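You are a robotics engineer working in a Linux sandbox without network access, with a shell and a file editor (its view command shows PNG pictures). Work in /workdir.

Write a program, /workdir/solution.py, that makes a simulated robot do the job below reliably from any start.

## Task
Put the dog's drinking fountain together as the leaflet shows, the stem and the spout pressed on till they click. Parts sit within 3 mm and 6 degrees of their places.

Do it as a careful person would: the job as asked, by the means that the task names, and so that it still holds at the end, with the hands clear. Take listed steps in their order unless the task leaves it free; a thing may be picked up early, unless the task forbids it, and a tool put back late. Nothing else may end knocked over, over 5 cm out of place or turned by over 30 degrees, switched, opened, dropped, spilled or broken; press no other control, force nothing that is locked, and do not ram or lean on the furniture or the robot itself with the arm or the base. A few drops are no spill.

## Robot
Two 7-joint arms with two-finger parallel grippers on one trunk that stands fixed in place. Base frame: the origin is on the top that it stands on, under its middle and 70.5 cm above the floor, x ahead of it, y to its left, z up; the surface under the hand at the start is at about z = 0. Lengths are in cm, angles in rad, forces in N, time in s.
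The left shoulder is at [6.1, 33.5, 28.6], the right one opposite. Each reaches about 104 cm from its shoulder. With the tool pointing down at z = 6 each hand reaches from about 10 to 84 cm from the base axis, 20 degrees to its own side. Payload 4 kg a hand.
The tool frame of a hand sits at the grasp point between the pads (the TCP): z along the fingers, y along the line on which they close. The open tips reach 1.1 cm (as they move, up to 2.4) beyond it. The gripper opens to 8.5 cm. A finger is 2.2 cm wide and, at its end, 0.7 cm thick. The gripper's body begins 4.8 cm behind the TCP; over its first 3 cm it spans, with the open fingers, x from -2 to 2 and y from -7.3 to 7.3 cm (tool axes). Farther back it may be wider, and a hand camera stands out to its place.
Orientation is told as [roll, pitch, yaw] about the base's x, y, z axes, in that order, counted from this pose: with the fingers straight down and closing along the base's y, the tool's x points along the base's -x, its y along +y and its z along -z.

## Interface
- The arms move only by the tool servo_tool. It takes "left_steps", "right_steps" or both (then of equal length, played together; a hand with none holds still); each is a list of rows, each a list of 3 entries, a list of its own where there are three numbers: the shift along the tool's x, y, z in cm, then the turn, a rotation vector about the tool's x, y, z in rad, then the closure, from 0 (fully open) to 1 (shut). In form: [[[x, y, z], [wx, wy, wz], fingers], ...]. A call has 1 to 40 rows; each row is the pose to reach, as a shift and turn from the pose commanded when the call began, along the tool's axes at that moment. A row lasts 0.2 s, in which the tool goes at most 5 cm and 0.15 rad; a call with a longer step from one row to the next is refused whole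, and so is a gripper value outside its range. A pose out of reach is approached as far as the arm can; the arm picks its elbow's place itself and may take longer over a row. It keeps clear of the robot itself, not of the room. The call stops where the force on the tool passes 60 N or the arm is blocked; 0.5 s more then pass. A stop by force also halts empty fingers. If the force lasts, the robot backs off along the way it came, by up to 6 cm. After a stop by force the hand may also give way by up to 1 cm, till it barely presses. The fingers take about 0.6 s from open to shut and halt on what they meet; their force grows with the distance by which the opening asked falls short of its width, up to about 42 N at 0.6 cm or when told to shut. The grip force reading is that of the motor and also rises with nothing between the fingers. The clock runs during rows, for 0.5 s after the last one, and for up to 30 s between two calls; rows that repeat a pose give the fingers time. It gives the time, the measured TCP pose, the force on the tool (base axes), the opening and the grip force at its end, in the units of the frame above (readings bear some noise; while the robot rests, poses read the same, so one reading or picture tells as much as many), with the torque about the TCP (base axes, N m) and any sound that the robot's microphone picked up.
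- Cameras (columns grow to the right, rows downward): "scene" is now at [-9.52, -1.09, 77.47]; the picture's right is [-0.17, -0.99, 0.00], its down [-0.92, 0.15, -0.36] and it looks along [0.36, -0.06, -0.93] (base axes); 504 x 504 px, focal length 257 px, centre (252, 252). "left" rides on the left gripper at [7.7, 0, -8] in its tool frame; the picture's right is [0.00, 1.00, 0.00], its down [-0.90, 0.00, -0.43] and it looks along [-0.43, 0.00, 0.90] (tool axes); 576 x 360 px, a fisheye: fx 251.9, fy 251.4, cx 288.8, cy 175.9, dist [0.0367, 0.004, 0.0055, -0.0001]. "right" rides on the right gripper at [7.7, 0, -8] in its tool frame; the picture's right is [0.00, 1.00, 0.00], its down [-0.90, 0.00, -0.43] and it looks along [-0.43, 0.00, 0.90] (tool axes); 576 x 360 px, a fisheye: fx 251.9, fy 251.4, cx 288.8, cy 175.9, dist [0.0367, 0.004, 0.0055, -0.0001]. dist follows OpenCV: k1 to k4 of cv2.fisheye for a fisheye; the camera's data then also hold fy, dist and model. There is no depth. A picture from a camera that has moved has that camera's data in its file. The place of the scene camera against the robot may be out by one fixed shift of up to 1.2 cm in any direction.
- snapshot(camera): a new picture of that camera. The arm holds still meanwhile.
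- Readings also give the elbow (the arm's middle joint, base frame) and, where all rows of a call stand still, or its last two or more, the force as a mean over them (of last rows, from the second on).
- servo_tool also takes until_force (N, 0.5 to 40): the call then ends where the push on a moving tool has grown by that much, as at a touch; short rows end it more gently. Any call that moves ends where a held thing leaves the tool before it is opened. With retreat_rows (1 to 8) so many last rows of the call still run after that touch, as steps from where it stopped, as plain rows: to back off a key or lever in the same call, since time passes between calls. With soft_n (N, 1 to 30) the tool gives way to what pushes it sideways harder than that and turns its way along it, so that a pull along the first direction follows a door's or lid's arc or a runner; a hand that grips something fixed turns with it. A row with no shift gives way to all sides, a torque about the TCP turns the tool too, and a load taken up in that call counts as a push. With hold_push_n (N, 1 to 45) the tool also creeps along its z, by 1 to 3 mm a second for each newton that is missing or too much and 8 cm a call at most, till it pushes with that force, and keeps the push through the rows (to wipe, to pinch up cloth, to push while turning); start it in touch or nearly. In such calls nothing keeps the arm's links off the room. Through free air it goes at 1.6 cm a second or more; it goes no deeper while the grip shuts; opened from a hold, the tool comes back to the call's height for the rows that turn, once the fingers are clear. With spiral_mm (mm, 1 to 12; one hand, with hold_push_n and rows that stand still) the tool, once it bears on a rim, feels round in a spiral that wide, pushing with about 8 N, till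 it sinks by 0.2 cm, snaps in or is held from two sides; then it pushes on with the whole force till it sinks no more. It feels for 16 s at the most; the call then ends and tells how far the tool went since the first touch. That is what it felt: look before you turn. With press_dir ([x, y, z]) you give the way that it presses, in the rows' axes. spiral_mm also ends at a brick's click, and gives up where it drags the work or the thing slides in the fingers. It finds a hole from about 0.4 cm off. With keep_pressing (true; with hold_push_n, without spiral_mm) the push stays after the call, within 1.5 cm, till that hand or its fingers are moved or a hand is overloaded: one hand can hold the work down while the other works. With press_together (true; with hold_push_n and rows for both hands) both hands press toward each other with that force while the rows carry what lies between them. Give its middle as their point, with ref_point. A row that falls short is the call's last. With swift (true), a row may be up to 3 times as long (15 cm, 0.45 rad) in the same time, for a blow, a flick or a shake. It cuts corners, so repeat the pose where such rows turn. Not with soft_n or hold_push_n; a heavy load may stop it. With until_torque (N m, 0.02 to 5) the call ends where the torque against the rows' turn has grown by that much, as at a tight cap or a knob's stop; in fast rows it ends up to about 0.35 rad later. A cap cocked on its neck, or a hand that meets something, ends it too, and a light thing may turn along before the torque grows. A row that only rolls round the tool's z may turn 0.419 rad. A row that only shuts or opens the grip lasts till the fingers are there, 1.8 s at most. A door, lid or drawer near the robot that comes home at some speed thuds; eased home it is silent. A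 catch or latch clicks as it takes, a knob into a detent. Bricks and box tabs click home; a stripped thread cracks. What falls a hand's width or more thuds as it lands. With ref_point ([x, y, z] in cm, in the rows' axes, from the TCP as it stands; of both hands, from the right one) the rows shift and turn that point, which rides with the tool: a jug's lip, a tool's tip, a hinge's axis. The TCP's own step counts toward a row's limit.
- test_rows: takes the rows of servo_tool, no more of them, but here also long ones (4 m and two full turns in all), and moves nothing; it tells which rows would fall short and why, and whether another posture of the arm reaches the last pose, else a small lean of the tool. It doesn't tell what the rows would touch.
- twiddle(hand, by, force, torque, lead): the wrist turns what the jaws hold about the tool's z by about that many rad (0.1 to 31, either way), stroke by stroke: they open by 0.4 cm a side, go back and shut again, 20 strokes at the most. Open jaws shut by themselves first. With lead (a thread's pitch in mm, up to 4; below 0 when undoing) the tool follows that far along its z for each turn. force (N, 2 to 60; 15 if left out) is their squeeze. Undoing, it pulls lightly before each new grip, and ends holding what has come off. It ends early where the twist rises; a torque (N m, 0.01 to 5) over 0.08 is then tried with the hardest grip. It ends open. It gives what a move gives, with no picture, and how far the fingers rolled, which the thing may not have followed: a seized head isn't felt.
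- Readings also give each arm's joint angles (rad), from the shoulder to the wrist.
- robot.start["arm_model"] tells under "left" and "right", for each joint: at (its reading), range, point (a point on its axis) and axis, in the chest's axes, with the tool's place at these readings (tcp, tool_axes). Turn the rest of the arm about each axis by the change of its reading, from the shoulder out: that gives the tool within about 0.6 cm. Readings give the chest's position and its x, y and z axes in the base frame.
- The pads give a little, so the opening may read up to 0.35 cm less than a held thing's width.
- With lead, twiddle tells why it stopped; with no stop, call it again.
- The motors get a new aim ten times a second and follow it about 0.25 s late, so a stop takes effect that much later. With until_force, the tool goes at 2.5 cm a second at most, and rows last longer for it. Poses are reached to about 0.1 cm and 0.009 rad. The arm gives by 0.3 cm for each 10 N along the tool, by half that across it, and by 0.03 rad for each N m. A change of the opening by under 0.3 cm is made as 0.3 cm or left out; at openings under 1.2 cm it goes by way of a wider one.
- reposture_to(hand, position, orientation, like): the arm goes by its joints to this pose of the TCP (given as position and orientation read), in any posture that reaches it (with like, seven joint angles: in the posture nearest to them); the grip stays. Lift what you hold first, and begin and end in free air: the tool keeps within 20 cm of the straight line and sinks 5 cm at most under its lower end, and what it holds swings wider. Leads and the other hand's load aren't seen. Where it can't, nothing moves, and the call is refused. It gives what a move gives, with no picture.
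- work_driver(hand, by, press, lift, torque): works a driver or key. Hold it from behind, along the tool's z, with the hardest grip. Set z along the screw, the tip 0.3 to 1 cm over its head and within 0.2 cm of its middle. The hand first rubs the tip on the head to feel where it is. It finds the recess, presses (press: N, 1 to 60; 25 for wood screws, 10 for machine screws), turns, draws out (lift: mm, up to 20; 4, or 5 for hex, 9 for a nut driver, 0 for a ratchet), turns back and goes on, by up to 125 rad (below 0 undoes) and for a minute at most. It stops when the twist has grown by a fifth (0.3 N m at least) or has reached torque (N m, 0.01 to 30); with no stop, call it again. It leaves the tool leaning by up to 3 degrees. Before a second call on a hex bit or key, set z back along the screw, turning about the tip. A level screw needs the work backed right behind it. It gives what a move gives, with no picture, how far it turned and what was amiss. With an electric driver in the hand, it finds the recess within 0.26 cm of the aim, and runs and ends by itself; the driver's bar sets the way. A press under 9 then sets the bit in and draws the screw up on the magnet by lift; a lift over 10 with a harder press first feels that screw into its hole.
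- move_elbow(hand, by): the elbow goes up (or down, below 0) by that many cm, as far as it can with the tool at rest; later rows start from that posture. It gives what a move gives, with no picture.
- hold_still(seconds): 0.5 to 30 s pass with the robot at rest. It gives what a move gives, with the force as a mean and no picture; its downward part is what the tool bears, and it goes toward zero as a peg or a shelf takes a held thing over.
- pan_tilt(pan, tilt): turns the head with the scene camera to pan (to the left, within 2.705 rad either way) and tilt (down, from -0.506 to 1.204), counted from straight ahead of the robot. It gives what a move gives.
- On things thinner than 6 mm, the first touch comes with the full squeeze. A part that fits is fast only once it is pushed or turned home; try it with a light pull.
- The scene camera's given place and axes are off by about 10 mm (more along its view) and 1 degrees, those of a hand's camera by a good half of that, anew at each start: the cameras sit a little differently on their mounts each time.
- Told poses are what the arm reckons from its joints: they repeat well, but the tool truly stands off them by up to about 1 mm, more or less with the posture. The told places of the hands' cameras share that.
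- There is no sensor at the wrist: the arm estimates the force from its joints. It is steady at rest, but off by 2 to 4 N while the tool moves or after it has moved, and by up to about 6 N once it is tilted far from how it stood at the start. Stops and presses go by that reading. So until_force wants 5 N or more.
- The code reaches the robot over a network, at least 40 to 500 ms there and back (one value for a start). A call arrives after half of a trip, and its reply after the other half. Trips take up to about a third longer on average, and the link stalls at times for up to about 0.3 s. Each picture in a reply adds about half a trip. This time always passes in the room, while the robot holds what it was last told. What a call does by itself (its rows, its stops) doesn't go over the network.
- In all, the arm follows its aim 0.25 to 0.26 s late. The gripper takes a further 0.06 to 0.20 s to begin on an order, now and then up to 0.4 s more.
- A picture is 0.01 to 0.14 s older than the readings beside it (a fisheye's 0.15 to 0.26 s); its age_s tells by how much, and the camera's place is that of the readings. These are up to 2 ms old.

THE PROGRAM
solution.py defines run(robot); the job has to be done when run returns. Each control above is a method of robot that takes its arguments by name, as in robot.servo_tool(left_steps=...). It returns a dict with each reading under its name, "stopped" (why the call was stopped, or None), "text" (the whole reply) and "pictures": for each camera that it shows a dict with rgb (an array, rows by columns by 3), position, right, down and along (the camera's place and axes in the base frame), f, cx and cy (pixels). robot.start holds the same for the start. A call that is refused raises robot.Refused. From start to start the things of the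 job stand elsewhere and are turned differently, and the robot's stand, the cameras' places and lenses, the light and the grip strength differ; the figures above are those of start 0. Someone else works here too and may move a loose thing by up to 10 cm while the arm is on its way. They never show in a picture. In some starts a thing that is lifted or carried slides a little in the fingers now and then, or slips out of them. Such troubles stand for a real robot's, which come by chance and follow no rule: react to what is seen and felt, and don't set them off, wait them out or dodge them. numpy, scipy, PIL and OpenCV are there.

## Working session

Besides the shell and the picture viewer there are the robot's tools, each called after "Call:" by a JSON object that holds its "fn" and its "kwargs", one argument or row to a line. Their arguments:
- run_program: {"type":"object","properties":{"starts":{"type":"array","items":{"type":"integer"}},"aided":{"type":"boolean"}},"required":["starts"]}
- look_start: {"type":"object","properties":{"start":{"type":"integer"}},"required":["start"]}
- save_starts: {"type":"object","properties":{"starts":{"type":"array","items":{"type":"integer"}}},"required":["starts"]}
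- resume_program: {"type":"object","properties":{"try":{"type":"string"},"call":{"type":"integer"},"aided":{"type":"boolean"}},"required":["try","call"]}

Start 0 reads:
time: 0.0
left_position: [44.46, 11.8, 28.8]
left_orientation: [0.0, 0.002, -0.002]
left_force: [0.0, 0.0, 0.0]
left_torque: [0.0, 0.0, 0.0]
left_width: 8.53
left_grip_force: 0.0
left_joint angles: [0.126, 0.386, -0.545, 1.503, 0.201, 1.312, 2.454]
left_elbow: [21.51, 31.7, 67.71]
right_position: [45.36, -30.0, 31.09]
right_orientation: [0.0, -0.002, 0.0]
right_force: [0.0, 0.0, 0.0]
right_torque: [0.0, 0.0, 0.0]
right_width: 8.53
right_grip_force: 0.2
right_joint angles: [-0.801, 0.635, -1.515, 1.576, 0.635, 1.532, 2.412]
right_elbow: [22.18, -51.29, 62.8]
chest position: [0.01, -0.0, 28.58]
chest axes: [[1.0, 0.0, 0.0], [0.0, 1.0, 0.0], [0.0, 0.0, 1.0]]
head pan, tilt: [-0.166, 1.201]
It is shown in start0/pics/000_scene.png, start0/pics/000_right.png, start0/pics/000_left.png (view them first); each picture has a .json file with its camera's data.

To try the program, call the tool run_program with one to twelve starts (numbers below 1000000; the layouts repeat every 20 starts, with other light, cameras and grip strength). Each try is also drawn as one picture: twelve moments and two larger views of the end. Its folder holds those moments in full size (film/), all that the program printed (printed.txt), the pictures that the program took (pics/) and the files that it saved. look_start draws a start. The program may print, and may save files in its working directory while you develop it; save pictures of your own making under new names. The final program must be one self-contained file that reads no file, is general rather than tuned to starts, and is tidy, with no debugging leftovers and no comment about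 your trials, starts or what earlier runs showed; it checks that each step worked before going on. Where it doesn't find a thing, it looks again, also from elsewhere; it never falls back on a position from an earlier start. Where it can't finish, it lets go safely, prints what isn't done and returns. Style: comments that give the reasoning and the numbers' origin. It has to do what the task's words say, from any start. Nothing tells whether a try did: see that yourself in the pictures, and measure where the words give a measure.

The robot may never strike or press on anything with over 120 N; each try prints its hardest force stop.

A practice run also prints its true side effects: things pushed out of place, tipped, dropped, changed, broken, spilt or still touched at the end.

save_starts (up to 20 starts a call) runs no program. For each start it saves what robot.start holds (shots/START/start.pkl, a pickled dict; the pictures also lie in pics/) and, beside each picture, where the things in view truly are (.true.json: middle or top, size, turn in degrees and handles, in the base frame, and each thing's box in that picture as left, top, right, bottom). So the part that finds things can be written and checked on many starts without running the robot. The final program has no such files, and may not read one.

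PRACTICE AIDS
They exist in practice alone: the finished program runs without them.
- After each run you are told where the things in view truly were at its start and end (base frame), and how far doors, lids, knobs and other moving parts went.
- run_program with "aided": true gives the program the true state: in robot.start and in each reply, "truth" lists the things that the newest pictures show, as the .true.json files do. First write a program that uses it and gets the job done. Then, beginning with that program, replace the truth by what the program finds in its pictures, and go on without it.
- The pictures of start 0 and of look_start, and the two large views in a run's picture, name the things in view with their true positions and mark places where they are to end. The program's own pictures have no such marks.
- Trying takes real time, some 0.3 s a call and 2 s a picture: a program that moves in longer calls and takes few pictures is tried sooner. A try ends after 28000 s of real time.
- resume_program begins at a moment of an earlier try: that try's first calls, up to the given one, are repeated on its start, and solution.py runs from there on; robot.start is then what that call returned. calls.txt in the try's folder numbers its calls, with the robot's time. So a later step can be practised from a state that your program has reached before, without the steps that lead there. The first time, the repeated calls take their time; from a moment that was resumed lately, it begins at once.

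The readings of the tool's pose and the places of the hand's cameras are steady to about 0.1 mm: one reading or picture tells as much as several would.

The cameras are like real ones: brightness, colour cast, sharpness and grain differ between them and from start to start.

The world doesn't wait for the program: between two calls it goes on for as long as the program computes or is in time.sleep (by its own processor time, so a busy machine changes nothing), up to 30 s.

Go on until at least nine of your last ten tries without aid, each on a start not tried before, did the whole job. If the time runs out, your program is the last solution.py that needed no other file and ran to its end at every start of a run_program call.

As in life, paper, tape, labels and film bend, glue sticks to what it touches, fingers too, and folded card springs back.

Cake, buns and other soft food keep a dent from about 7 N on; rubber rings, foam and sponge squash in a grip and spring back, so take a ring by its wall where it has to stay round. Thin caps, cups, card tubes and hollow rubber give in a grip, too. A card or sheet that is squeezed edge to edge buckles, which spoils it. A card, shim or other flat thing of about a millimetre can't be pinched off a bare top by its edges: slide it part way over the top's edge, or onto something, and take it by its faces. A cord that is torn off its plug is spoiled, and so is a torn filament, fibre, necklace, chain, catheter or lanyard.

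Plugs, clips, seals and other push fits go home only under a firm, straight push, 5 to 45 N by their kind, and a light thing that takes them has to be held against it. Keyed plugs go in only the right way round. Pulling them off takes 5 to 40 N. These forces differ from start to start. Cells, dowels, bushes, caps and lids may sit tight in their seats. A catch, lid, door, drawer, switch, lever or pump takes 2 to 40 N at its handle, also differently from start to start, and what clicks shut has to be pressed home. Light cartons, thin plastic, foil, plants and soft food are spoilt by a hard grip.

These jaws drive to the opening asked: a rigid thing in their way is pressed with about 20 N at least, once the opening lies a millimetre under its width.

```bash
cd /workdir; ls -laR . | head -50; cat start0/pics/*.json; nproc; free -g; python3 -c "import cv2, scipy, numpy; print(cv2.__version__, scipy.__version__, numpy.__version__)"; pip list 2>/dev/null
```

```text
.:
total 16
drwxr-xr-x  4 agent agent 4096 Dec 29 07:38 .
drwxr-xr-x 22 root  root  4096 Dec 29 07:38 ..
drwxr-xr-x  2 agent agent 4096 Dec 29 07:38 pics
drwxr-xr-x  3 agent agent 4096 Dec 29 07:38 start0

./pics:
total 8
drwxr-xr-x 2 agent agent 4096 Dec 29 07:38 .
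drwxr-xr-x 4 agent agent 4096 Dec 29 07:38 ..

./start0:
total 12
drwxr-xr-x 3 agent agent 4096 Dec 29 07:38 .
drwxr-xr-x 4 agent agent 4096 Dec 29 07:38 ..
drwxr-xr-x 2 agent agent 4096 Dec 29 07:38 pics

./start0/pics:
total 1124
drwxr-xr-x 2 agent agent   4096 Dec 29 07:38 .
drwxr-xr-x 3 agent agent   4096 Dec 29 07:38 ..
-rw-r--r-- 1 agent agent    267 Jan  1  1970 000_left.json
-rw-r--r-- 1 agent agent 310662 Jan  1  1970 000_left.png
-rw-r--r-- 1 agent agent    268 Jan  1  1970 000_right.json
-rw-r--r-- 1 agent agent 367696 Jan  1  1970 000_right.png
-rw-r--r-- 1 agent agent    193 Jan  1  1970 000_scene.json
-rw-r--r-- 1 agent agent 449515 Jan  1  1970 000_scene.png
{"position": [36.81, 11.86, 36.73], "right": [0.002, 1.0, 0.0003], "down": [0.9029, -0.0018, 0.4299], "along": [0.4299, -0.0006, -0.9029], "f": 251.9, "cx": 288.8, "cy": 175.9, "fy": 251.4, "dist": [0.0367, 0.004, 0.0055, -0.0001], "model": "fisheye", "age_s": 0.209}{"position": [37.72, -30.12, 39.09], "right": [0.0001, 1.0, 0.0014], "down": [0.9012, -0.0007, 0.4334], "along": [0.4334, 0.0012, -0.9012], "f": 251.9, "cx": 288.8, "cy": 175.9, "fy": 251.4, "dist": [0.0367, 0.004, 0.0055, -0.0001], "model": "fisheye", "age_s": 0.246}{"position": [-9.52, -1.09, 77.47], "right": [-0.1657, -0.9862, 0.0], "down": [-0.9192, 0.1544, -0.3624], "along": [0.3573, -0.06, -0.932], "f": 257.2, "cx": 252.0, "cy": 252.0, "age_s": 0.042}2
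               total        used        free      shared  buff/cache   available
Mem:               3           0           3           0           0           3
Swap:              0           0           0
4.12.0 1.16.1 2.3.5
```

View /workdir/start0/pics/000_scene.png

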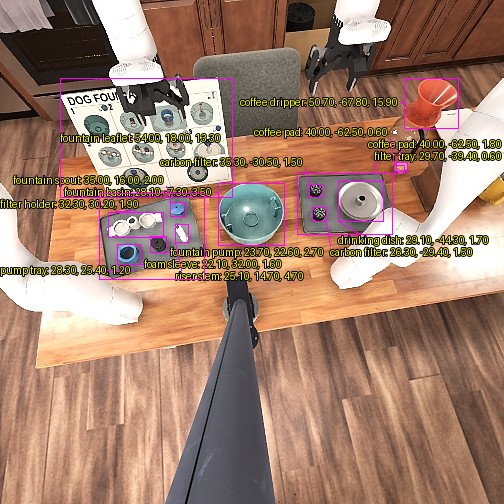

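View /workdir/start0/pics/000_right.png

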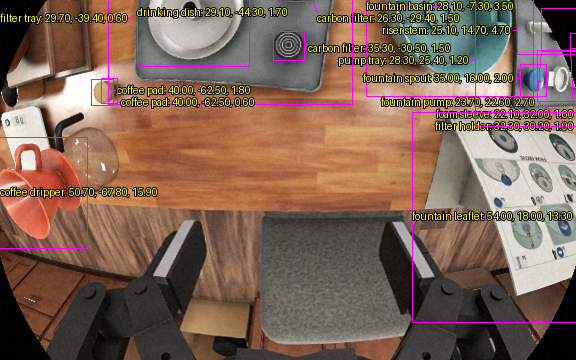

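View /workdir/start0/pics/000_left.png

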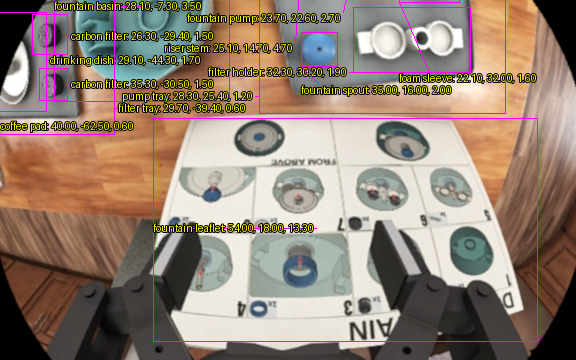

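Call:
{"fn": "save_starts", "kwargs": {
  "starts": [0,1,2,3,4,5,6,7,8,9,10,11,12,13,14,15,16,17,18,19]
}}

```text
shots/0: start.pkl, pics/000_scene.true.json, pics/000_right.true.json, pics/000_left.true.json
shots/1: start.pkl, pics/000_scene.true.json, pics/000_right.true.json, pics/000_left.true.json
shots/2: start.pkl, pics/000_scene.true.json, pics/000_right.true.json, pics/000_left.true.json
shots/3: start.pkl, pics/000_scene.true.json, pics/000_right.true.json, pics/000_left.true.json
shots/4: start.pkl, pics/000_scene.true.json, pics/000_right.true.json, pics/000_left.true.json
shots/5: start.pkl, pics/000_scene.true.json, pics/000_right.true.json, pics/000_left.true.json
shots/6: start.pkl, pics/000_scene.true.json, pics/000_right.true.json, pics/000_left.true.json
shots/7: start.pkl, pics/000_scene.true.json, pics/000_right.true.json, pics/000_left.true.json
shots/8: start.pkl, pics/000_scene.true.json, pics/000_right.true.json, pics/000_left.true.json
shots/9: start.pkl, pics/000_scene.true.json, pics/000_right.true.json, pics/000_left.true.json
shots/10: start.pkl, pics/000_scene.true.json, pics/000_right.true.json, pics/000_left.true.json
shots/11: start.pkl, pics/000_scene.true.json, pics/000_right.true.json, pics/000_left.true.json
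shots/12: start.pkl, pics/000_scene.true.json, pics/000_right.true.json, pics/000_left.true.json
shots/13: start.pkl, pics/000_scene.true.json, pics/000_right.true.json, pics/000_left.true.json
shots/14: start.pkl, pics/000_scene.true.json, pics/000_right.true.json, pics/000_left.true.json
shots/15: start.pkl, pics/000_scene.true.json, pics/000_right.true.json, pics/000_left.true.json
shots/16: start.pkl, pics/000_scene.true.json, pics/000_right.true.json, pics/000_left.true.json
shots/17: start.pkl, pics/000_scene.true.json, pics/000_right.true.json, pics/000_left.true.json
shots/18: start.pkl, pics/000_scene.true.json, pics/000_right.true.json, pics/000_left.true.json
shots/19: start.pkl, pics/000_scene.true.json, pics/000_right.true.json, pics/000_left.true.json
```

```bash
cd /workdir; ls shots/0 shots/0/pics; cat shots/0/pics/000_scene.true.json; echo; python3 -c "
import pickle
d=pickle.load(open('shots/0/start.pkl','rb'))
for k,v in d.items():
    if k=='pictures':
        for c,p in v.items(): print(c,{a:(b.shape if hasattr(b,'shape') and a=='rgb' else b) for a,b in p.items()})
    else: print(k,v)
"
```

```text
shots/0:
pics
start.pkl

shots/0/pics:
000_left.json
000_left.png
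000_left.true.json
000_right.json
000_right.png
000_right.true.json
000_scene.json
000_scene.png
000_scene.true.json
{"time_s": 0.0, "things": [{"name": "fountain basin", "centre": [28.1, -7.3, 3.5], "size": [20.1, 20.1, 7.0], "yaw": -78.0, "tilt": 0, "foot_top_z": [0.0, 7.0], "box": [218, 183, 284, 245]}, {"name": "fountain pump", "centre": [23.7, 22.6, 2.7], "size": [4.0, 4.0, 4.6], "yaw": -80.0, "tilt": 0, "foot_top_z": [0.4, 5.0], "box": [150, 236, 166, 252]}, {"name": "foam sleeve", "centre": [22.1, 32.0, 1.6], "size": [5.8, 5.8, 2.4], "yaw": -80.0, "tilt": 0, "foot_top_z": [0.4, 2.8], "box": [117, 244, 140, 264]}, {"name": "filter holder", "centre": [32.3, 30.2, 1.9], "size": [17.2, 5.2, 3.0], "yaw": -80.0, "tilt": 0, "foot_top_z": [0.4, 3.4], "box": [108, 212, 163, 237]}, {"name": "drinking dish", "centre": [29.1, -44.3, 1.7], "size": [15.0, 15.0, 2.6], "yaw": -97.0, "tilt": 0, "foot_top_z": [0.4, 3.0], "box": [338, 181, 383, 221]}, {"name": "carbon filter", "centre": [26.3, -29.4, 1.5], "size": [4.2, 4.2, 2.2], "yaw": -97.0, "tilt": 0, "foot_top_z": [0.4, 2.6], "box": [312, 207, 326, 221]}, {"name": "carbon filter", "centre": [35.3, -30.5, 1.5], "size": [4.2, 4.2, 2.2], "yaw": -97.0, "tilt": 0, "foot_top_z": [0.4, 2.6], "box": [309, 184, 322, 197]}, {"name": "riser stem", "centre": [25.1, 14.7, 4.7], "size": [2.3, 2.3, 8.5], "yaw": -80.0, "tilt": 0, "foot_top_z": [0.4, 8.9], "box": [175, 224, 188, 242]}, {"name": "fountain spout", "centre": [35.0, 16.0, 2.0], "size": [4.4, 4.4, 3.1], "yaw": -80.0, "tilt": 0, "foot_top_z": [0.4, 3.5], "box": [170, 202, 185, 216]}, {"name": "fountain leaflet", "centre": [54.0, 18.0, 13.3], "size": [42.0, 19.3, 26.5], "yaw": -90.0, "tilt": 0, "foot_top_z": [0.0, 26.5], "box": [60, 78, 232, 197]}, {"name": "pump tray", "centre": [28.3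, 25.4, 1.2], "size": [30.0, 22.0, 2.4], "yaw": -80.0, "tilt": 0, "foot_top_z": [0.0, 2.4], "box": [99, 193, 204, 279]}, {"name": "filter tray", "centre": [29.7, -39.4, 0.6], "size": [30.0, 22.0, 1.2], "yaw": -97.0, "tilt": 0, "foot_top_z": [0.0, 1.2], "box": [297, 173, 392, 234]}, {"name": "coffee dripper", "centre": [50.7, -67.8, 15.9], "size": [14.3, 11.3, 8.6], "yaw": 170.0, "tilt": 0, "foot_top_z": [11.6, 20.2], "handles": [[44.4, -66.7, 16.6]], "box": [404, 78, 458, 128]}, {"name": "coffee pad", "centre": [40.0, -62.5, 1.8], "size": [3.9, 3.9, 1.2], "yaw": 0.0, "tilt": 0, "foot_top_z": [1.2, 2.4], "box": [396, 162, 407, 171]}, {"name": "coffee pad", "centre": [40.0, -62.5, 0.6], "size": [3.9, 3.9, 1.2], "yaw": 0.0, "tilt": 0, "foot_top_z": [0.0, 1.2], "box": [394, 165, 404, 173]}]}
stopped None
text time: 0.0
left_position: [44.46, 11.8, 28.8]
left_orientation: [0.0, 0.002, -0.002]
left_force: [0.0, 0.0, 0.0]
left_torque: [0.0, 0.0, 0.0]
left_width: 8.53
left_grip_force: 0.0
left_joint angles: [0.126, 0.386, -0.545, 1.503, 0.201, 1.312, 2.454]
left_elbow: [21.51, 31.7, 67.71]
right_position: [45.36, -30.0, 31.09]
right_orientation: [0.0, -0.002, 0.0]
right_force: [0.0, 0.0, 0.0]
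right_torque: [0.0, 0.0, 0.0]
right_width: 8.53
right_grip_force: 0.2
right_joint angles: [-0.801, 0.635, -1.515, 1.576, 0.635, 1.532, 2.412]
right_elbow: [22.18, -51.29, 62.8]
chest position: [0.01, -0.0, 28.58]
chest axes: [[1.0, 0.0, 0.0], [0.0, 1.0, 0.0], [0.0, 0.0, 1.0]]
head pan, tilt: [-0.166, 1.201]
time 0.0
left_position [44.46, 11.8, 28.8]
left_orientation [0.0, 0.002, -0.002]
left_force [0.0, 0.0, 0.0]
left_torque [0.0, 0.0, 0.0]
left_width 8.53
left_grip_force 0.0
left_joint angles [0.126, 0.386, -0.545, 1.503, 0.201, 1.312, 2.454]
left_elbow [21.51, 31.7, 67.71]
right_position [45.36, -30.0, 31.09]
right_orientation [0.0, -0.002, 0.0]
right_force [0.0, 0.0, 0.0]
right_torque [0.0, 0.0, 0.0]
right_width 8.53
right_grip_force 0.2
right_joint angles [-0.801, 0.635, -1.515, 1.576, 0.635, 1.532, 2.412]
right_elbow [22.18, -51.29, 62.8]
chest position [0.01, -0.0, 28.58]
chest axes [[1.0, 0.0, 0.0], [0.0, 1.0, 0.0], [0.0, 0.0, 1.0]]
head pan, tilt [-0.166, 1.201]
scene {'position': array([-9.52, -1.09, 77.47]), 'right': array([-0.1657, -0.9862,  0.    ]), 'down': array([-0.9192,  0.1544, -0.3624]), 'along': array([ 0.3573, -0.06  , -0.932 ]), 'f': 257.2, 'cx': 252.0, 'cy': 252.0, 'age_s': 0.042, 'rgb': (504, 504, 3)}
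right {'position': array([ 37.72, -30.12,  39.09]), 'right': array([1.0e-04, 1.0e+00, 1.4e-03]), 'down': array([ 9.012e-01, -7.000e-04,  4.334e-01]), 'along': array([ 0.4334,  0.0012, -0.9012]), 'f': 251.9, 'cx': 288.8, 'cy': 175.9, 'fy': 251.4, 'dist': array([ 0.0367,  0.004 ,  0.0055, -0.0001]), 'model': 'fisheye', 'age_s': 0.246, 'rgb': (360, 576, 3)}
left {'position': array([36.81, 11.86, 36.73]), 'right': array([2.e-03, 1.e+00, 3.e-04]), 'down': array([ 0.9029, -0.0018,  0.4299]), 'along': array([ 4.299e-01, -6.000e-04, -9.029e-01]), 'f': 251.9, 'cx': 288.8, 'cy': 175.9, 'fy': 251.4, 'dist': array([ 0.0367,  0.004 ,  0.0055, -0.0001]), 'model': 'fisheye', 'age_s': 0.209, 'rgb': (360, 576, 3)}
arm_model {'left': {'at': [0.12549, 0.38502, -0.54472, 1.50186, 0.20124, 1.31179, 2.45446], 'range': [[-3.05433, 3.05433], [-2.19911, 2.19911], [-3.05433, 3.05433], [0.03491, 2.53073], [-3.05433, 3.05433], [-2.04204, 2.04204], [-3.05433, 3.05433]], 'point': [[6.0, 33.0, -12.83], [6.07, 33.53, 0.0], [13.99, 33.18, 19.5], [21.45, 31.68, 39.12], [36.62, 18.36, 33.9], [44.51, 11.83, 31.18], [44.47, 11.81, 14.43]], 'axis': [[0.0, 0.0, -1.0], [0.1252, 0.9921, 0.0], [0.3726, -0.047, 0.9268], [0.5835, 0.7884, -0.1946], [0.7455, -0.6151, -0.2567], [0.6361, 0.7716, -0.0014], [-0.0013, -0.0007, -1.0]], 'slides': [False, False, False, False, False, False, False], 'tcp': [44.46, 11.8, 0.23], 'tool_axes': [[-1.0, 0.0024, 0.0013], [0.0024, 1.0, -0.0007], [-0.0013, -0.0007, -1.0]]}, 'right': {'at': [-0.80058, 0.63495, -1.51564, 1.57568, 0.63582, 1.53205, 2.41222], 'range': [[-3.05433, 3.05433], [-2.19911, 2.19911], [-3.05433, 3.05433], [0.03491, 2.53073], [-3.05433, 3.05433], [-2.04204, 2.04204], [-3.05433, 3.05433]], 'point': [[6.0, -33.0, -12.83], [5.61, -33.37, 0.0], [13.85, -42.77, 16.94],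 [22.2, -51.34, 34.26], [37.41, -37.07, 33.87], [45.29, -30.01, 33.49], [45.33, -29.99, 16.74]], 'axis': [[0.0, 0.0, 1.0], [0.7177, 0.6963, 0.0], [-0.413, 0.4257, -0.8051], [-0.5203, 0.6153, 0.5922], [-0.7455, -0.6655, 0.0366], [-0.666, 0.746, -0.0015], [-0.0026, -0.0004, 1.0]], 'slides': [False, False, False, False, False, False, False], 'tcp': [45.36, -29.99, 2.54], 'tool_axes': [[-1.0, 0.0005, -0.0026], [0.0005, 1.0, 0.0004], [0.0026, 0.0004, -1.0]]}}
```

```bash
cd /workdir; mkdir -p v; python3 -c "
from PIL import Image
import json
for g in range(2):
  W=Image.new('RGB',(504*3,340*4))
  for i in range(10):
    s=g*10+i
    im=Image.open(f'shots/{s}/pics/000_scene.png').crop((0,20,504,360))
    W.paste(im,((i%3)*504,(i//3)*340))
  W.save(f'v/scenes{g}.png')
for s in range(20):
    print('---',s)
    for t in json.load(open(f'shots/{s}/pics/000_scene.true.json'))['things']:
        print('  ',t['name'],t['centre'],t['size'],t['yaw'],t['foot_top_z'])
" > v/truth.txt; head -120 v/truth.txt
```

```text
--- 0
   fountain basin [28.1, -7.3, 3.5] [20.1, 20.1, 7.0] -78.0 [0.0, 7.0]
   fountain pump [23.7, 22.6, 2.7] [4.0, 4.0, 4.6] -80.0 [0.4, 5.0]
   foam sleeve [22.1, 32.0, 1.6] [5.8, 5.8, 2.4] -80.0 [0.4, 2.8]
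   filter holder [32.3, 30.2, 1.9] [17.2, 5.2, 3.0] -80.0 [0.4, 3.4]
   drinking dish [29.1, -44.3, 1.7] [15.0, 15.0, 2.6] -97.0 [0.4, 3.0]
   carbon filter [26.3, -29.4, 1.5] [4.2, 4.2, 2.2] -97.0 [0.4, 2.6]
   carbon filter [35.3, -30.5, 1.5] [4.2, 4.2, 2.2] -97.0 [0.4, 2.6]
   riser stem [25.1, 14.7, 4.7] [2.3, 2.3, 8.5] -80.0 [0.4, 8.9]
   fountain spout [35.0, 16.0, 2.0] [4.4, 4.4, 3.1] -80.0 [0.4, 3.5]
   fountain leaflet [54.0, 18.0, 13.3] [42.0, 19.3, 26.5] -90.0 [0.0, 26.5]
   pump tray [28.3, 25.4, 1.2] [30.0, 22.0, 2.4] -80.0 [0.0, 2.4]
   filter tray [29.7, -39.4, 0.6] [30.0, 22.0, 1.2] -97.0 [0.0, 1.2]
   coffee dripper [50.7, -67.8, 15.9] [14.3, 11.3, 8.6] 170.0 [11.6, 20.2]
   coffee pad [40.0, -62.5, 1.8] [3.9, 3.9, 1.2] 0.0 [1.2, 2.4]
   coffee pad [40.0, -62.5, 0.6] [3.9, 3.9, 1.2] 0.0 [0.0, 1.2]
--- 1
   fountain basin [28.0, -7.7, 3.5] [20.1, 20.1, 7.0] -91.0 [0.0, 7.0]
   fountain pump [25.5, 23.0, 2.7] [4.0, 4.0, 4.6] -86.0 [0.4, 5.0]
   foam sleeve [24.8, 32.5, 1.6] [5.8, 5.8, 2.4] -86.0 [0.4, 2.8]
   filter holder [34.9, 29.7, 1.9] [17.2, 5.2, 3.0] -86.0 [0.4, 3.4]
   drinking dish [29.5, -46.8, 1.7] [15.0, 15.0, 2.6] -79.0 [0.4, 3.0]
   carbon filter [22.4, -33.4, 1.5] [4.2, 4.2, 2.2] -79.0 [0.4, 2.6]
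   carbon filter [31.2, -31.7, 1.5] [4.2, 4.2, 2.2] -79.0 [0.4, 2.6]
   riser stem [26.0, 15.1, 4.7] [2.3, 2.3, 8.5] -86.0 [0.4, 8.9]
   fountain spout [36.0, 15.2, 2.0] [4.4, 4.4, 3.1] -86.0 [0.4, 3.5]
   coffee dripper [50.7, -67.8, 15.9] [14.3, 11.3, 8.6] 170.0 [11.6, 20.2]
   fountain leaflet [54.0, 18.0, 13.3] [42.0, 19.3, 26.5] -90.0 [0.0, 26.5]
   coffee carafe [50.4, -67.7, 5.8] [15.7, 12.0, 11.6] 170.0 [0.0, 11.6]
   coffee pad [40.0, -62.5, 1.8] [3.9, 3.9, 1.2] 0.0 [1.2, 2.4]
   filter tray [28.5, -41.9, 0.6] [30.0, 22.0, 1.2] -79.0 [0.0, 1.2]
   coffee pad [40.0, -62.5, 0.6] [3.9, 3.9, 1.2] 0.0 [0.0, 1.2]Traceback (most recent call last):
  File "<string>", line 14, in <module>
    print('  ',t['name'],t['centre'],t['size'],t['yaw'],t['foot_top_z'])
                                     ~^^^^^^^^
KeyError: 'size'
```

View /workdir/v/scenes0.png

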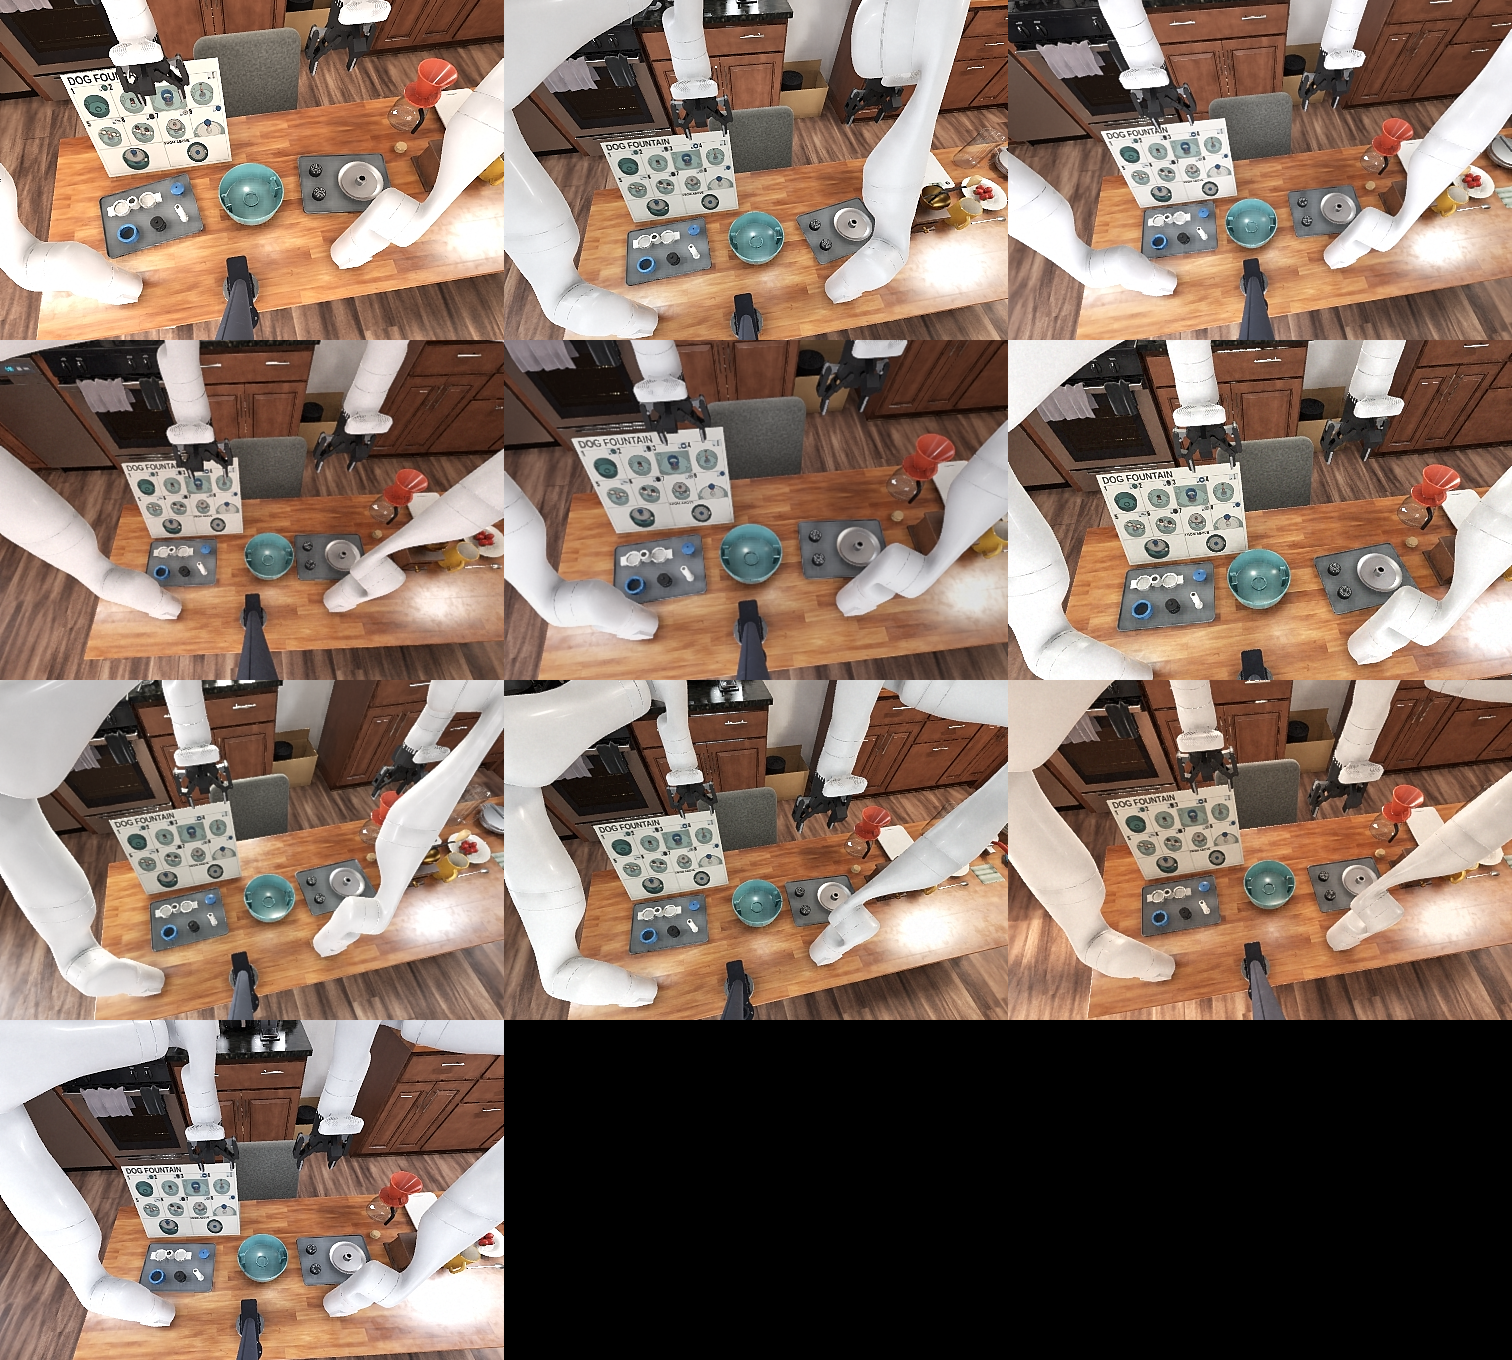

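View /workdir/v/scenes1.png

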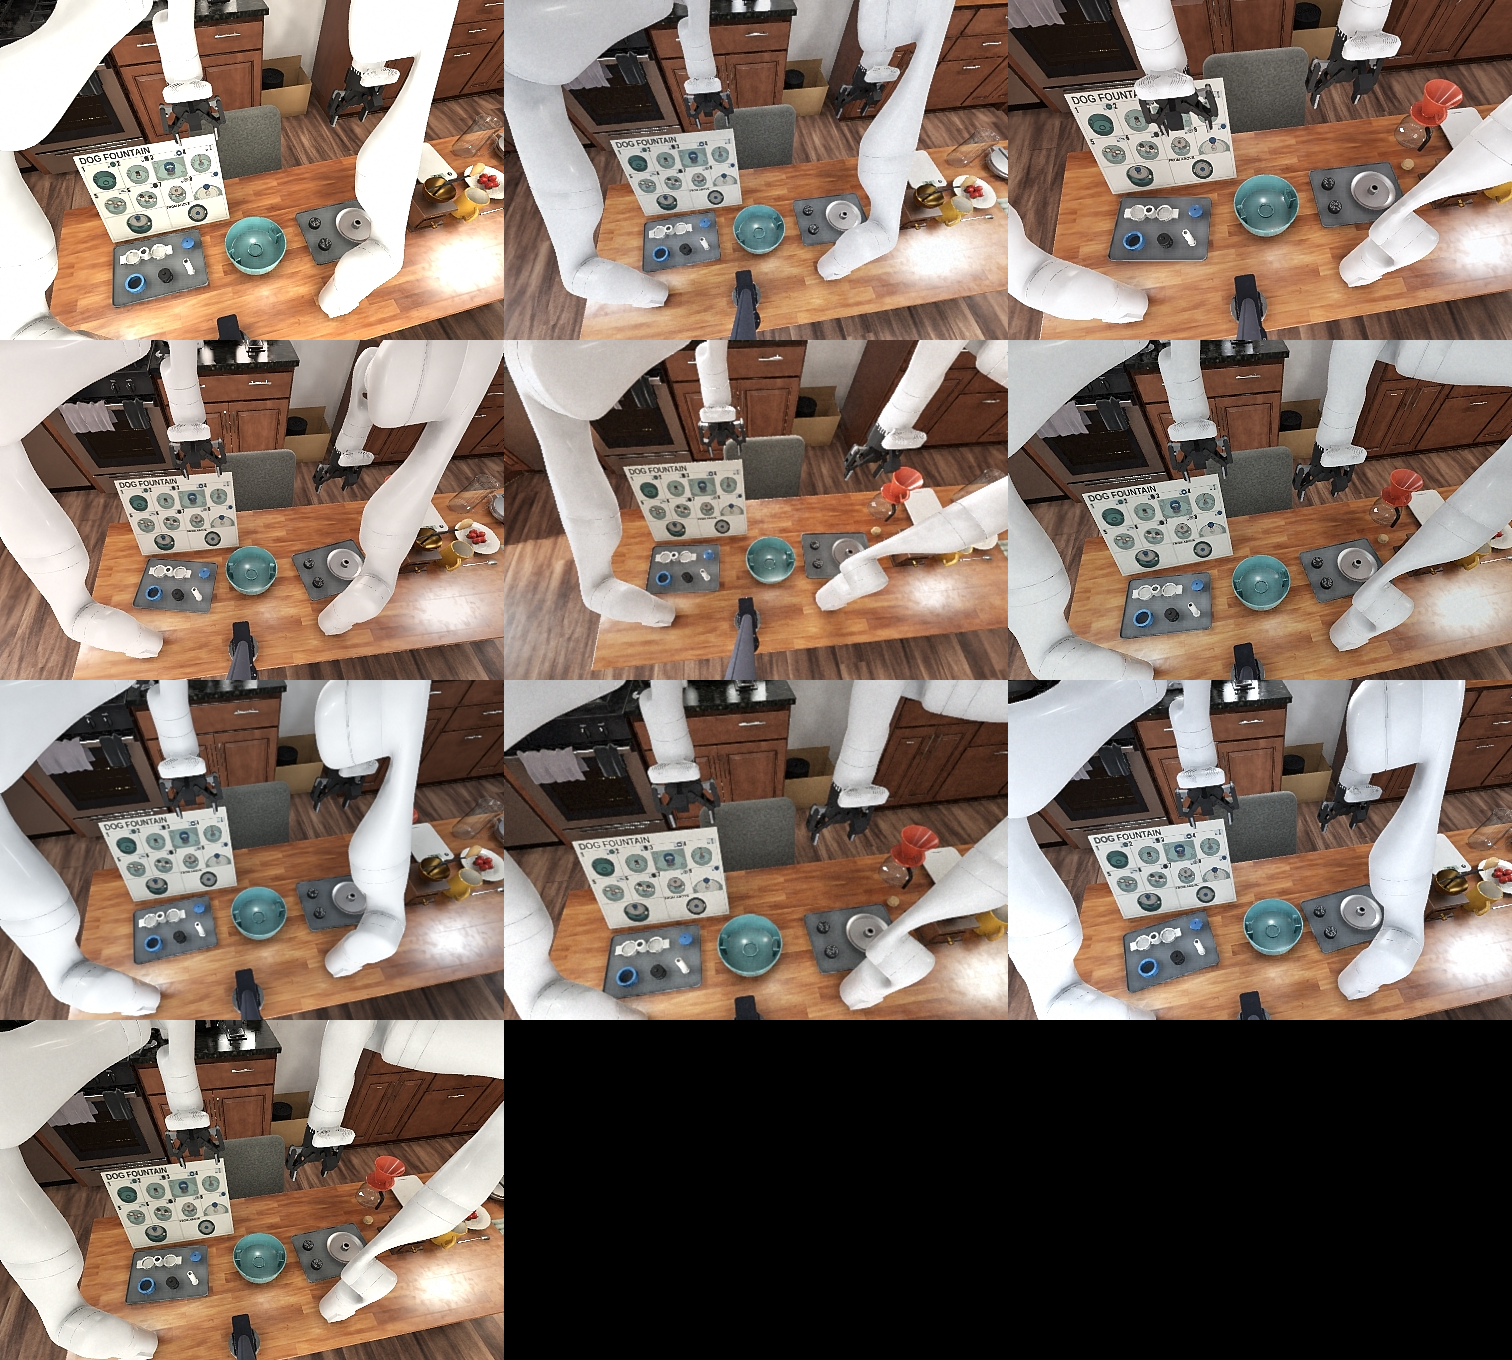

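```bash
cd /workdir; python3 -c "
import json,pickle,numpy as np
names=['fountain basin','pump tray','filter tray','fountain pump','foam sleeve','filter holder','riser stem','fountain spout','drinking dish','fountain leaflet']
print(names)
for s in range(20):
    T={}
    for c in ['scene','left','right']:
      for t in json.load(open(f'shots/{s}/pics/000_{c}.true.json'))['things']:
        T.setdefault(t['name'],t)
    print(s,' | '.join('%.0f %.0f %.0f'%(T[n]['centre'][0],T[n]['centre'][1],T[n]['yaw']) if n in T and 'yaw' in T[n] else '--' for n in names), [T[n]['size'] for n in ['fountain basin','filter holder','riser stem']] if s<4 else '')
print(set(T))
for s in range(0,20):
    d=pickle.load(open(f'shots/{s}/start.pkl','rb'))
    print(s,d['left_position'],d['left_orientation'],d['right_position'],d['right_orientation'],d['head pan, tilt'],d['chest position'],d['pictures']['scene']['position'],d['pictures']['scene']['f'],d['pictures']['left']['f'],d['pictures']['right']['f'])
"
```

```text
['fountain basin', 'pump tray', 'filter tray', 'fountain pump', 'foam sleeve', 'filter holder', 'riser stem', 'fountain spout', 'drinking dish', 'fountain leaflet']
0 28 -7 -78 | 28 25 -80 | 30 -39 -97 | 24 23 -80 | 22 32 -80 | 32 30 -80 | 25 15 -80 | 35 16 -80 | 29 -44 -97 | 54 18 -90 [[20.1, 20.1, 7.0], [17.2, 5.2, 3.0], [2.3, 2.3, 8.5]]
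1 28 -8 -91 | -- | 28 -42 -79 | 26 23 -86 | 25 32 -86 | 35 30 -86 | 26 15 -86 | 36 15 -86 | 30 -47 -79 | 54 18 -90 [[20.1, 20.1, 7.0], [17.2, 5.2, 3.0], [2.3, 2.3, 8.5]]
2 23 -2 -97 | 27 27 -90 | 26 -35 -92 | 22 25 -90 | 22 35 -90 | 32 31 -90 | 22 17 -90 | 32 17 -90 | 26 -40 -92 | 49 23 -90 [[20.1, 20.1, 7.0], [17.2, 5.2, 3.0], [2.3, 2.3, 8.5]]
3 24 -7 -90 | 25 30 -90 | 25 -35 -92 | 20 28 -90 | 20 37 -90 | 30 34 -90 | 20 20 -90 | 30 19 -90 | 25 -40 -92 | 48 24 -89 [[20.1, 20.1, 7.0], [17.2, 5.2, 3.0], [2.3, 2.3, 8.5]]
4 24 -3 -95 | 24 28 -86 | 25 -35 -94 | 19 26 -86 | 18 36 -86 | 28 33 -86 | 20 18 -86 | 30 18 -86 | 24 -40 -94 | 49 23 -90 
5 31 -5 -91 | 31 25 -91 | 29 -41 -84 | 26 23 -91 | 26 32 -91 | 36 29 -91 | 26 15 -91 | 36 14 -91 | 29 -46 -84 | 54 18 -90 
6 28 -16 -98 | -- | -- | 23 16 -88 | 23 25 -88 | 33 22 -88 | 23 8 -88 | 33 8 -88 | 30 -51 -87 | 52 14 -89 
7 30 -13 -86 | 31 23 -92 | 28 -42 -93 | 26 21 -92 | 26 31 -92 | 36 27 -92 | 25 13 -92 | 35 13 -92 | 28 -47 -93 | 54 18 -90 
8 31 -10 -96 | -- | 28 -44 -89 | 25 24 -88 | 24 33 -88 | 34 30 -88 | 25 16 -88 | 35 15 -88 | 28 -49 -89 | 54 19 -88 
9 25 -6 -86 | 25 29 -93 | 25 -37 -90 | 20 27 -93 | 20 37 -93 | 30 33 -93 | 19 19 -93 | 29 18 -93 | 25 -42 -90 | 49 24 -91 
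10 29 -14 -70 | -- | 29 -47 -89 | 27 17 -90 | 26 26 -90 | 36 23 -90 | 27 9 -90 | 37 8 -90 | 29 -52 -89 | 54 13 -90 
11 24 -8 -72 | -- | 27 -40 -90 | 21 21 -87 | 20 31 -87 | 30 28 -87 | 21 13 -87 | 31 13 -87 | 27 -45 -90 | 49 18 -90 
12 30 -10 -77 | 29 24 -99 | 32 -42 -90 | 23 23 -99 | 25 32 -99 | 34 27 -99 | 22 15 -99 | 32 13 -99 | 32 -47 -90 | 53 19 -89 
13 29 -6 -98 | 28 24 -102 | 28 -41 -79 | 23 23 -102 | 25 32 -102 | 34 27 -102 | 21 15 -102 | 31 13 -102 | 29 -46 -79 | 53 19 -90 
14 23 -11 -89 | -- | 25 -42 -94 | 20 24 -93 | 20 33 -93 | 30 29 -93 | 19 16 -93 | 29 14 -93 | 25 -47 -94 | 49 18 -90 
15 28 -10 -86 | -- | 30 -42 -86 | 23 22 -94 | 24 32 -94 | 33 27 -94 | 22 14 -94 | 32 13 -94 | 30 -47 -86 | 53 20 -88 
16 28 -9 -84 | 30 23 -86 | 30 -42 -90 | 25 21 -86 | 24 30 -86 | 34 28 -86 | 25 13 -86 | 36 13 -86 | 30 -47 -90 | 54 18 -90 
17 24 -4 -101 | -- | 24 -39 -89 | 20 26 -90 | 20 35 -90 | 30 32 -90 | 20 18 -90 | 30 17 -90 | 24 -44 -89 | 49 23 -90 
18 29 -12 -92 | -- | 30 -40 -84 | 25 21 -81 | 23 31 -81 | 33 29 -81 | 26 14 -81 | 36 15 -81 | 30 -46 -84 | 54 20 -90 
19 29 -11 -102 | 31 24 -94 | 28 -42 -86 | 26 23 -94 | 26 32 -94 | 36 28 -94 | 25 15 -94 | 35 14 -94 | 29 -47 -86 | 54 18 -90 
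{'foam sleeve', 'pump tray', 'filter holder', 'drinking dish', 'riser stem', 'fountain spout', 'carbon filter', 'fountain leaflet', 'fountain pump', 'fountain basin', 'filter tray'}
0 [44.46, 11.8, 28.8] [0.0, 0.002, -0.002] [45.36, -30.0, 31.09] [0.0, -0.002, 0.0] [-0.166, 1.201] [0.01, -0.0, 28.58] [-9.52 -1.09 77.47] 257.2 251.9 251.9
1 [45.88, 3.39, 36.6] [0.0, 0.0, 0.002] [47.8, -43.6, 34.22] [0.0, -0.001, 0.0] [-0.154, 1.077] [-0.01, -0.01, 28.57] [-8.34 -1.18 78.36] 222.7 251.9 251.9
2 [43.2, 15.8, 35.65] [0.0, 0.0, 0.0] [46.62, -27.95, 33.73] [0.0, -0.002, 0.0] [-0.168, 1.201] [-0.01, 0.0, 28.57] [-9.52 -1.1  77.48] 200.1 251.9 251.9
3 [35.99, 11.05, 35.46] [0.0, 0.0, 0.002] [38.19, -25.65, 34.66] [0.002, -0.002, 0.0] [-0.04, 1.201] [-0.0, 0.03, 28.58] [-9.43 -0.26 77.47] 190.1 251.9 251.9
4 [44.51, 11.51, 32.07] [-0.002, 0.0, 0.0] [46.61, -27.97, 35.6] [0.0, -0.002, 0.0] [-0.117, 1.201] [-0.0, -0.01, 28.58] [-9.47 -0.76 77.47] 241.7 251.9 251.9
5 [45.77, 3.97, 36.67] [0.0, 0.0, 0.0] [45.65, -29.51, 35.65] [0.0, -0.002, -0.002] [-0.143, 1.061] [0.01, 0.03, 28.59] [-8.19 -1.12 78.48] 256.8 251.9 251.9
6 [45.96, -0.3, 36.62] [0.0, 0.0, 0.0] [47.23, -61.43, 28.48] [0.0, 0.0, 0.002] [-0.218, 1.15] [-0.0, -0.01, 28.57] [-9.1  -1.52 77.81] 201.8 251.9 251.9
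7 [54.27, 2.95, 30.09] [-0.002, 0.0, 0.002] [34.59, -30.3, 35.72] [0.0, 0.0, 0.0] [-0.215, 1.126] [-0.01, 0.0, 28.57] [-8.87 -1.56 77.99] 201.7 251.9 251.9
8 [45.76, 4.31, 36.64] [0.0, 0.0, 0.0] [36.57, -27.88, 33.02] [0.0, -0.001, 0.0] [-0.141, 1.187] [-0.01, -0.02, 28.58] [-9.37 -0.95 77.56] 212.5 251.9 251.9
9 [45.24, 7.92, 32.44] [-0.003, 0.0, 0.0] [40.43, -21.95, 35.61] [0.0, -0.002, 0.0] [-0.058, 1.114] [-0.0, 0.0, 28.57] [-8.59 -0.44 78.08] 193.4 251.9 251.9
10 [45.88, -2.76, 36.64] [0.0, 0.0, 0.002] [48.72, -46.91, 32.09] [0.0, 0.0, 0.0] [-0.246, 1.033] [-0.01, -0.02, 28.58] [-8.1  -1.99 78.7 ] 253.3 251.9 251.9
11 [54.26, 3.49, 29.56] [0.0, 0.0, 0.0] [54.19, -45.59, 28.59] [0.0, -0.002, 0.0] [-0.148, 1.152] [-0.01, -0.01, 28.59] [-9.03 -1.04 77.8 ] 196.8 251.9 251.9
12 [36.81, 7.8, 32.07] [0.0, 0.0, 0.0] [38.16, -25.68, 34.42] [0.003, 0.0, -0.002] [-0.175, 1.178] [0.01, 0.01, 28.58] [-9.31 -1.18 77.62] 256.8 251.9 251.9
13 [45.57, 6.29, 36.64] [-0.002, 0.0, 0.0] [45.51, -35.87, 27.06] [-0.002, 0.0, 0.001] [-0.127, 1.096] [-0.01, 0.0, 28.58] [-8.48 -0.96 78.22] 212.4 251.9 251.9
14 [54.27, 2.57, 30.17] [0.0, 0.0, 0.002] [37.4, -39.36, 32.79] [-0.002, -0.002, 0.0] [-0.103, 1.201] [-0.01, 0.0, 28.59] [-9.46 -0.68 77.48] 192.7 251.9 251.9
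15 [45.9, 2.02, 36.64] [0.0, 0.0, -0.002] [37.51, -26.53, 33.24] [0.0, 0.0, 0.002] [-0.192, 1.066] [-0.01, 0.02, 28.59] [-8.29 -1.5  78.44] 233.0 251.9 251.9
16 [45.61, 5.2, 36.62] [0.0, 0.0, -0.004] [47.85, -35.37, 30.76] [0.0, -0.002, 0.0] [-0.176, 1.096] [-0.0, 0.01, 28.59] [-8.55 -1.33 78.21] 222.8 251.9 251.9
17 [45.42, 7.0, 36.65] [0.0, 0.0, 0.0] [37.11, -27.06, 33.62] [0.0, 0.0, 0.002] [-0.141, 1.031] [0.02, 0.01, 28.58] [-7.93 -1.15 78.72] 249.1 251.9 251.9
18 [45.97, 2.17, 36.6] [0.0, 0.0, 0.002] [47.96, -35.94, 27.04] [0.0, 0.0, 0.0] [-0.176, 1.023] [0.03, 0.01, 28.56] [-7.9  -1.43 78.79] 244.0 251.9 251.9
19 [45.77, 4.14, 36.66] [0.0, 0.0, -0.002] [37.82, -26.14, 34.42] [0.0, 0.0, 0.0] [-0.175, 1.073] [0.01, 0.01, 28.6] [-8.34 -1.35 78.38] 217.8 251.9 251.9
```

```bash
cd /workdir; cat > lib0.py <<'EOF'
import numpy as np, json
from scipy.spatial.transform import Rotation as Rot
R0=np.diag([-1.,1,-1])
def ori(r=0,p=0,y=0): return Rot.from_euler('xyz',[r,p,y]).as_matrix()@R0
class Bot:
    def __init__(s,robot):
        s.r=robot; s.last=robot.start; s.grip={'left':0,'right':0}
    def pose(s,h):
        return np.array(s.last[h+'_position'],float), ori(*s.last[h+'_orientation'])
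    def rows(s,h,p,R,g,step=4.0,n=None):
        p0,Ra=s.pose(h)
        if R is None: R=Ra
        d=Ra.T@(np.array(p,float)-p0); w=Rot.from_matrix(Ra.T@R).as_rotvec()
        n=n or max(1,int(np.ceil(max(np.linalg.norm(d)/step,np.linalg.norm(w)/0.14))))
        return [[list(d*(i+1)/n),list(w*(i+1)/n),g] for i in range(n)]
    def move(s,h,p,R=None,g=None,step=4.0,hold=0,**kw):
        if g is not None: s.grip[h]=g
        rows=s.rows(h,p,R,s.grip[h],step)
        rows+= [rows[-1]]*hold
        s.last=s.r.servo_tool(**{h+'_steps':rows},**kw)
        s.show(h,p)
        return s.last
    def show(s,h,p=None):
        L=s.last
        print(L['time'],h,'to',None if p is None else np.round(p,2),'at',L[h+'_position'],L[h+'_orientation'],'F',L[h+'_force'],'w',L[h+'_width'],L[h+'_grip_force'],L['stopped'],[l for l in L['text'].split('\n') if not l.startswith(('left_','right_','time','chest','head'))],list(L.get('pictures',{})))
    def snap(s,c):
        r=s.r.snapshot(camera=c); return r
def cam_pose(eye,R):
    return np.array(eye)-R@np.array([7.7,0,-8])
EOF
cat lib0.py > solution.py; cat >> solution.py <<'EOF'
def run(robot):
    b=Bot(robot)
    print(robot.start.get('truth'))
    b.move('left',[36,14,32],ori())
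    r=b.snap('left'); print(r.keys(), r['text'])
    # leaflet
    for z,x in ((27,44),(19,39),(13,35)):
        for y in ((4,13,23,32) if z!=19 else (32,23,13,4)):
            R=ori(0,-0.6,0)
            b.move('left',cam_pose([x-3,y,z+5],R),R)
            b.snap('left')
    b.move('left',[32,20,28],ori()); b.snap('left')
    b.move('left',[32,-7,28],ori()); b.snap('left')
EOF
```

```text
(no output)
```

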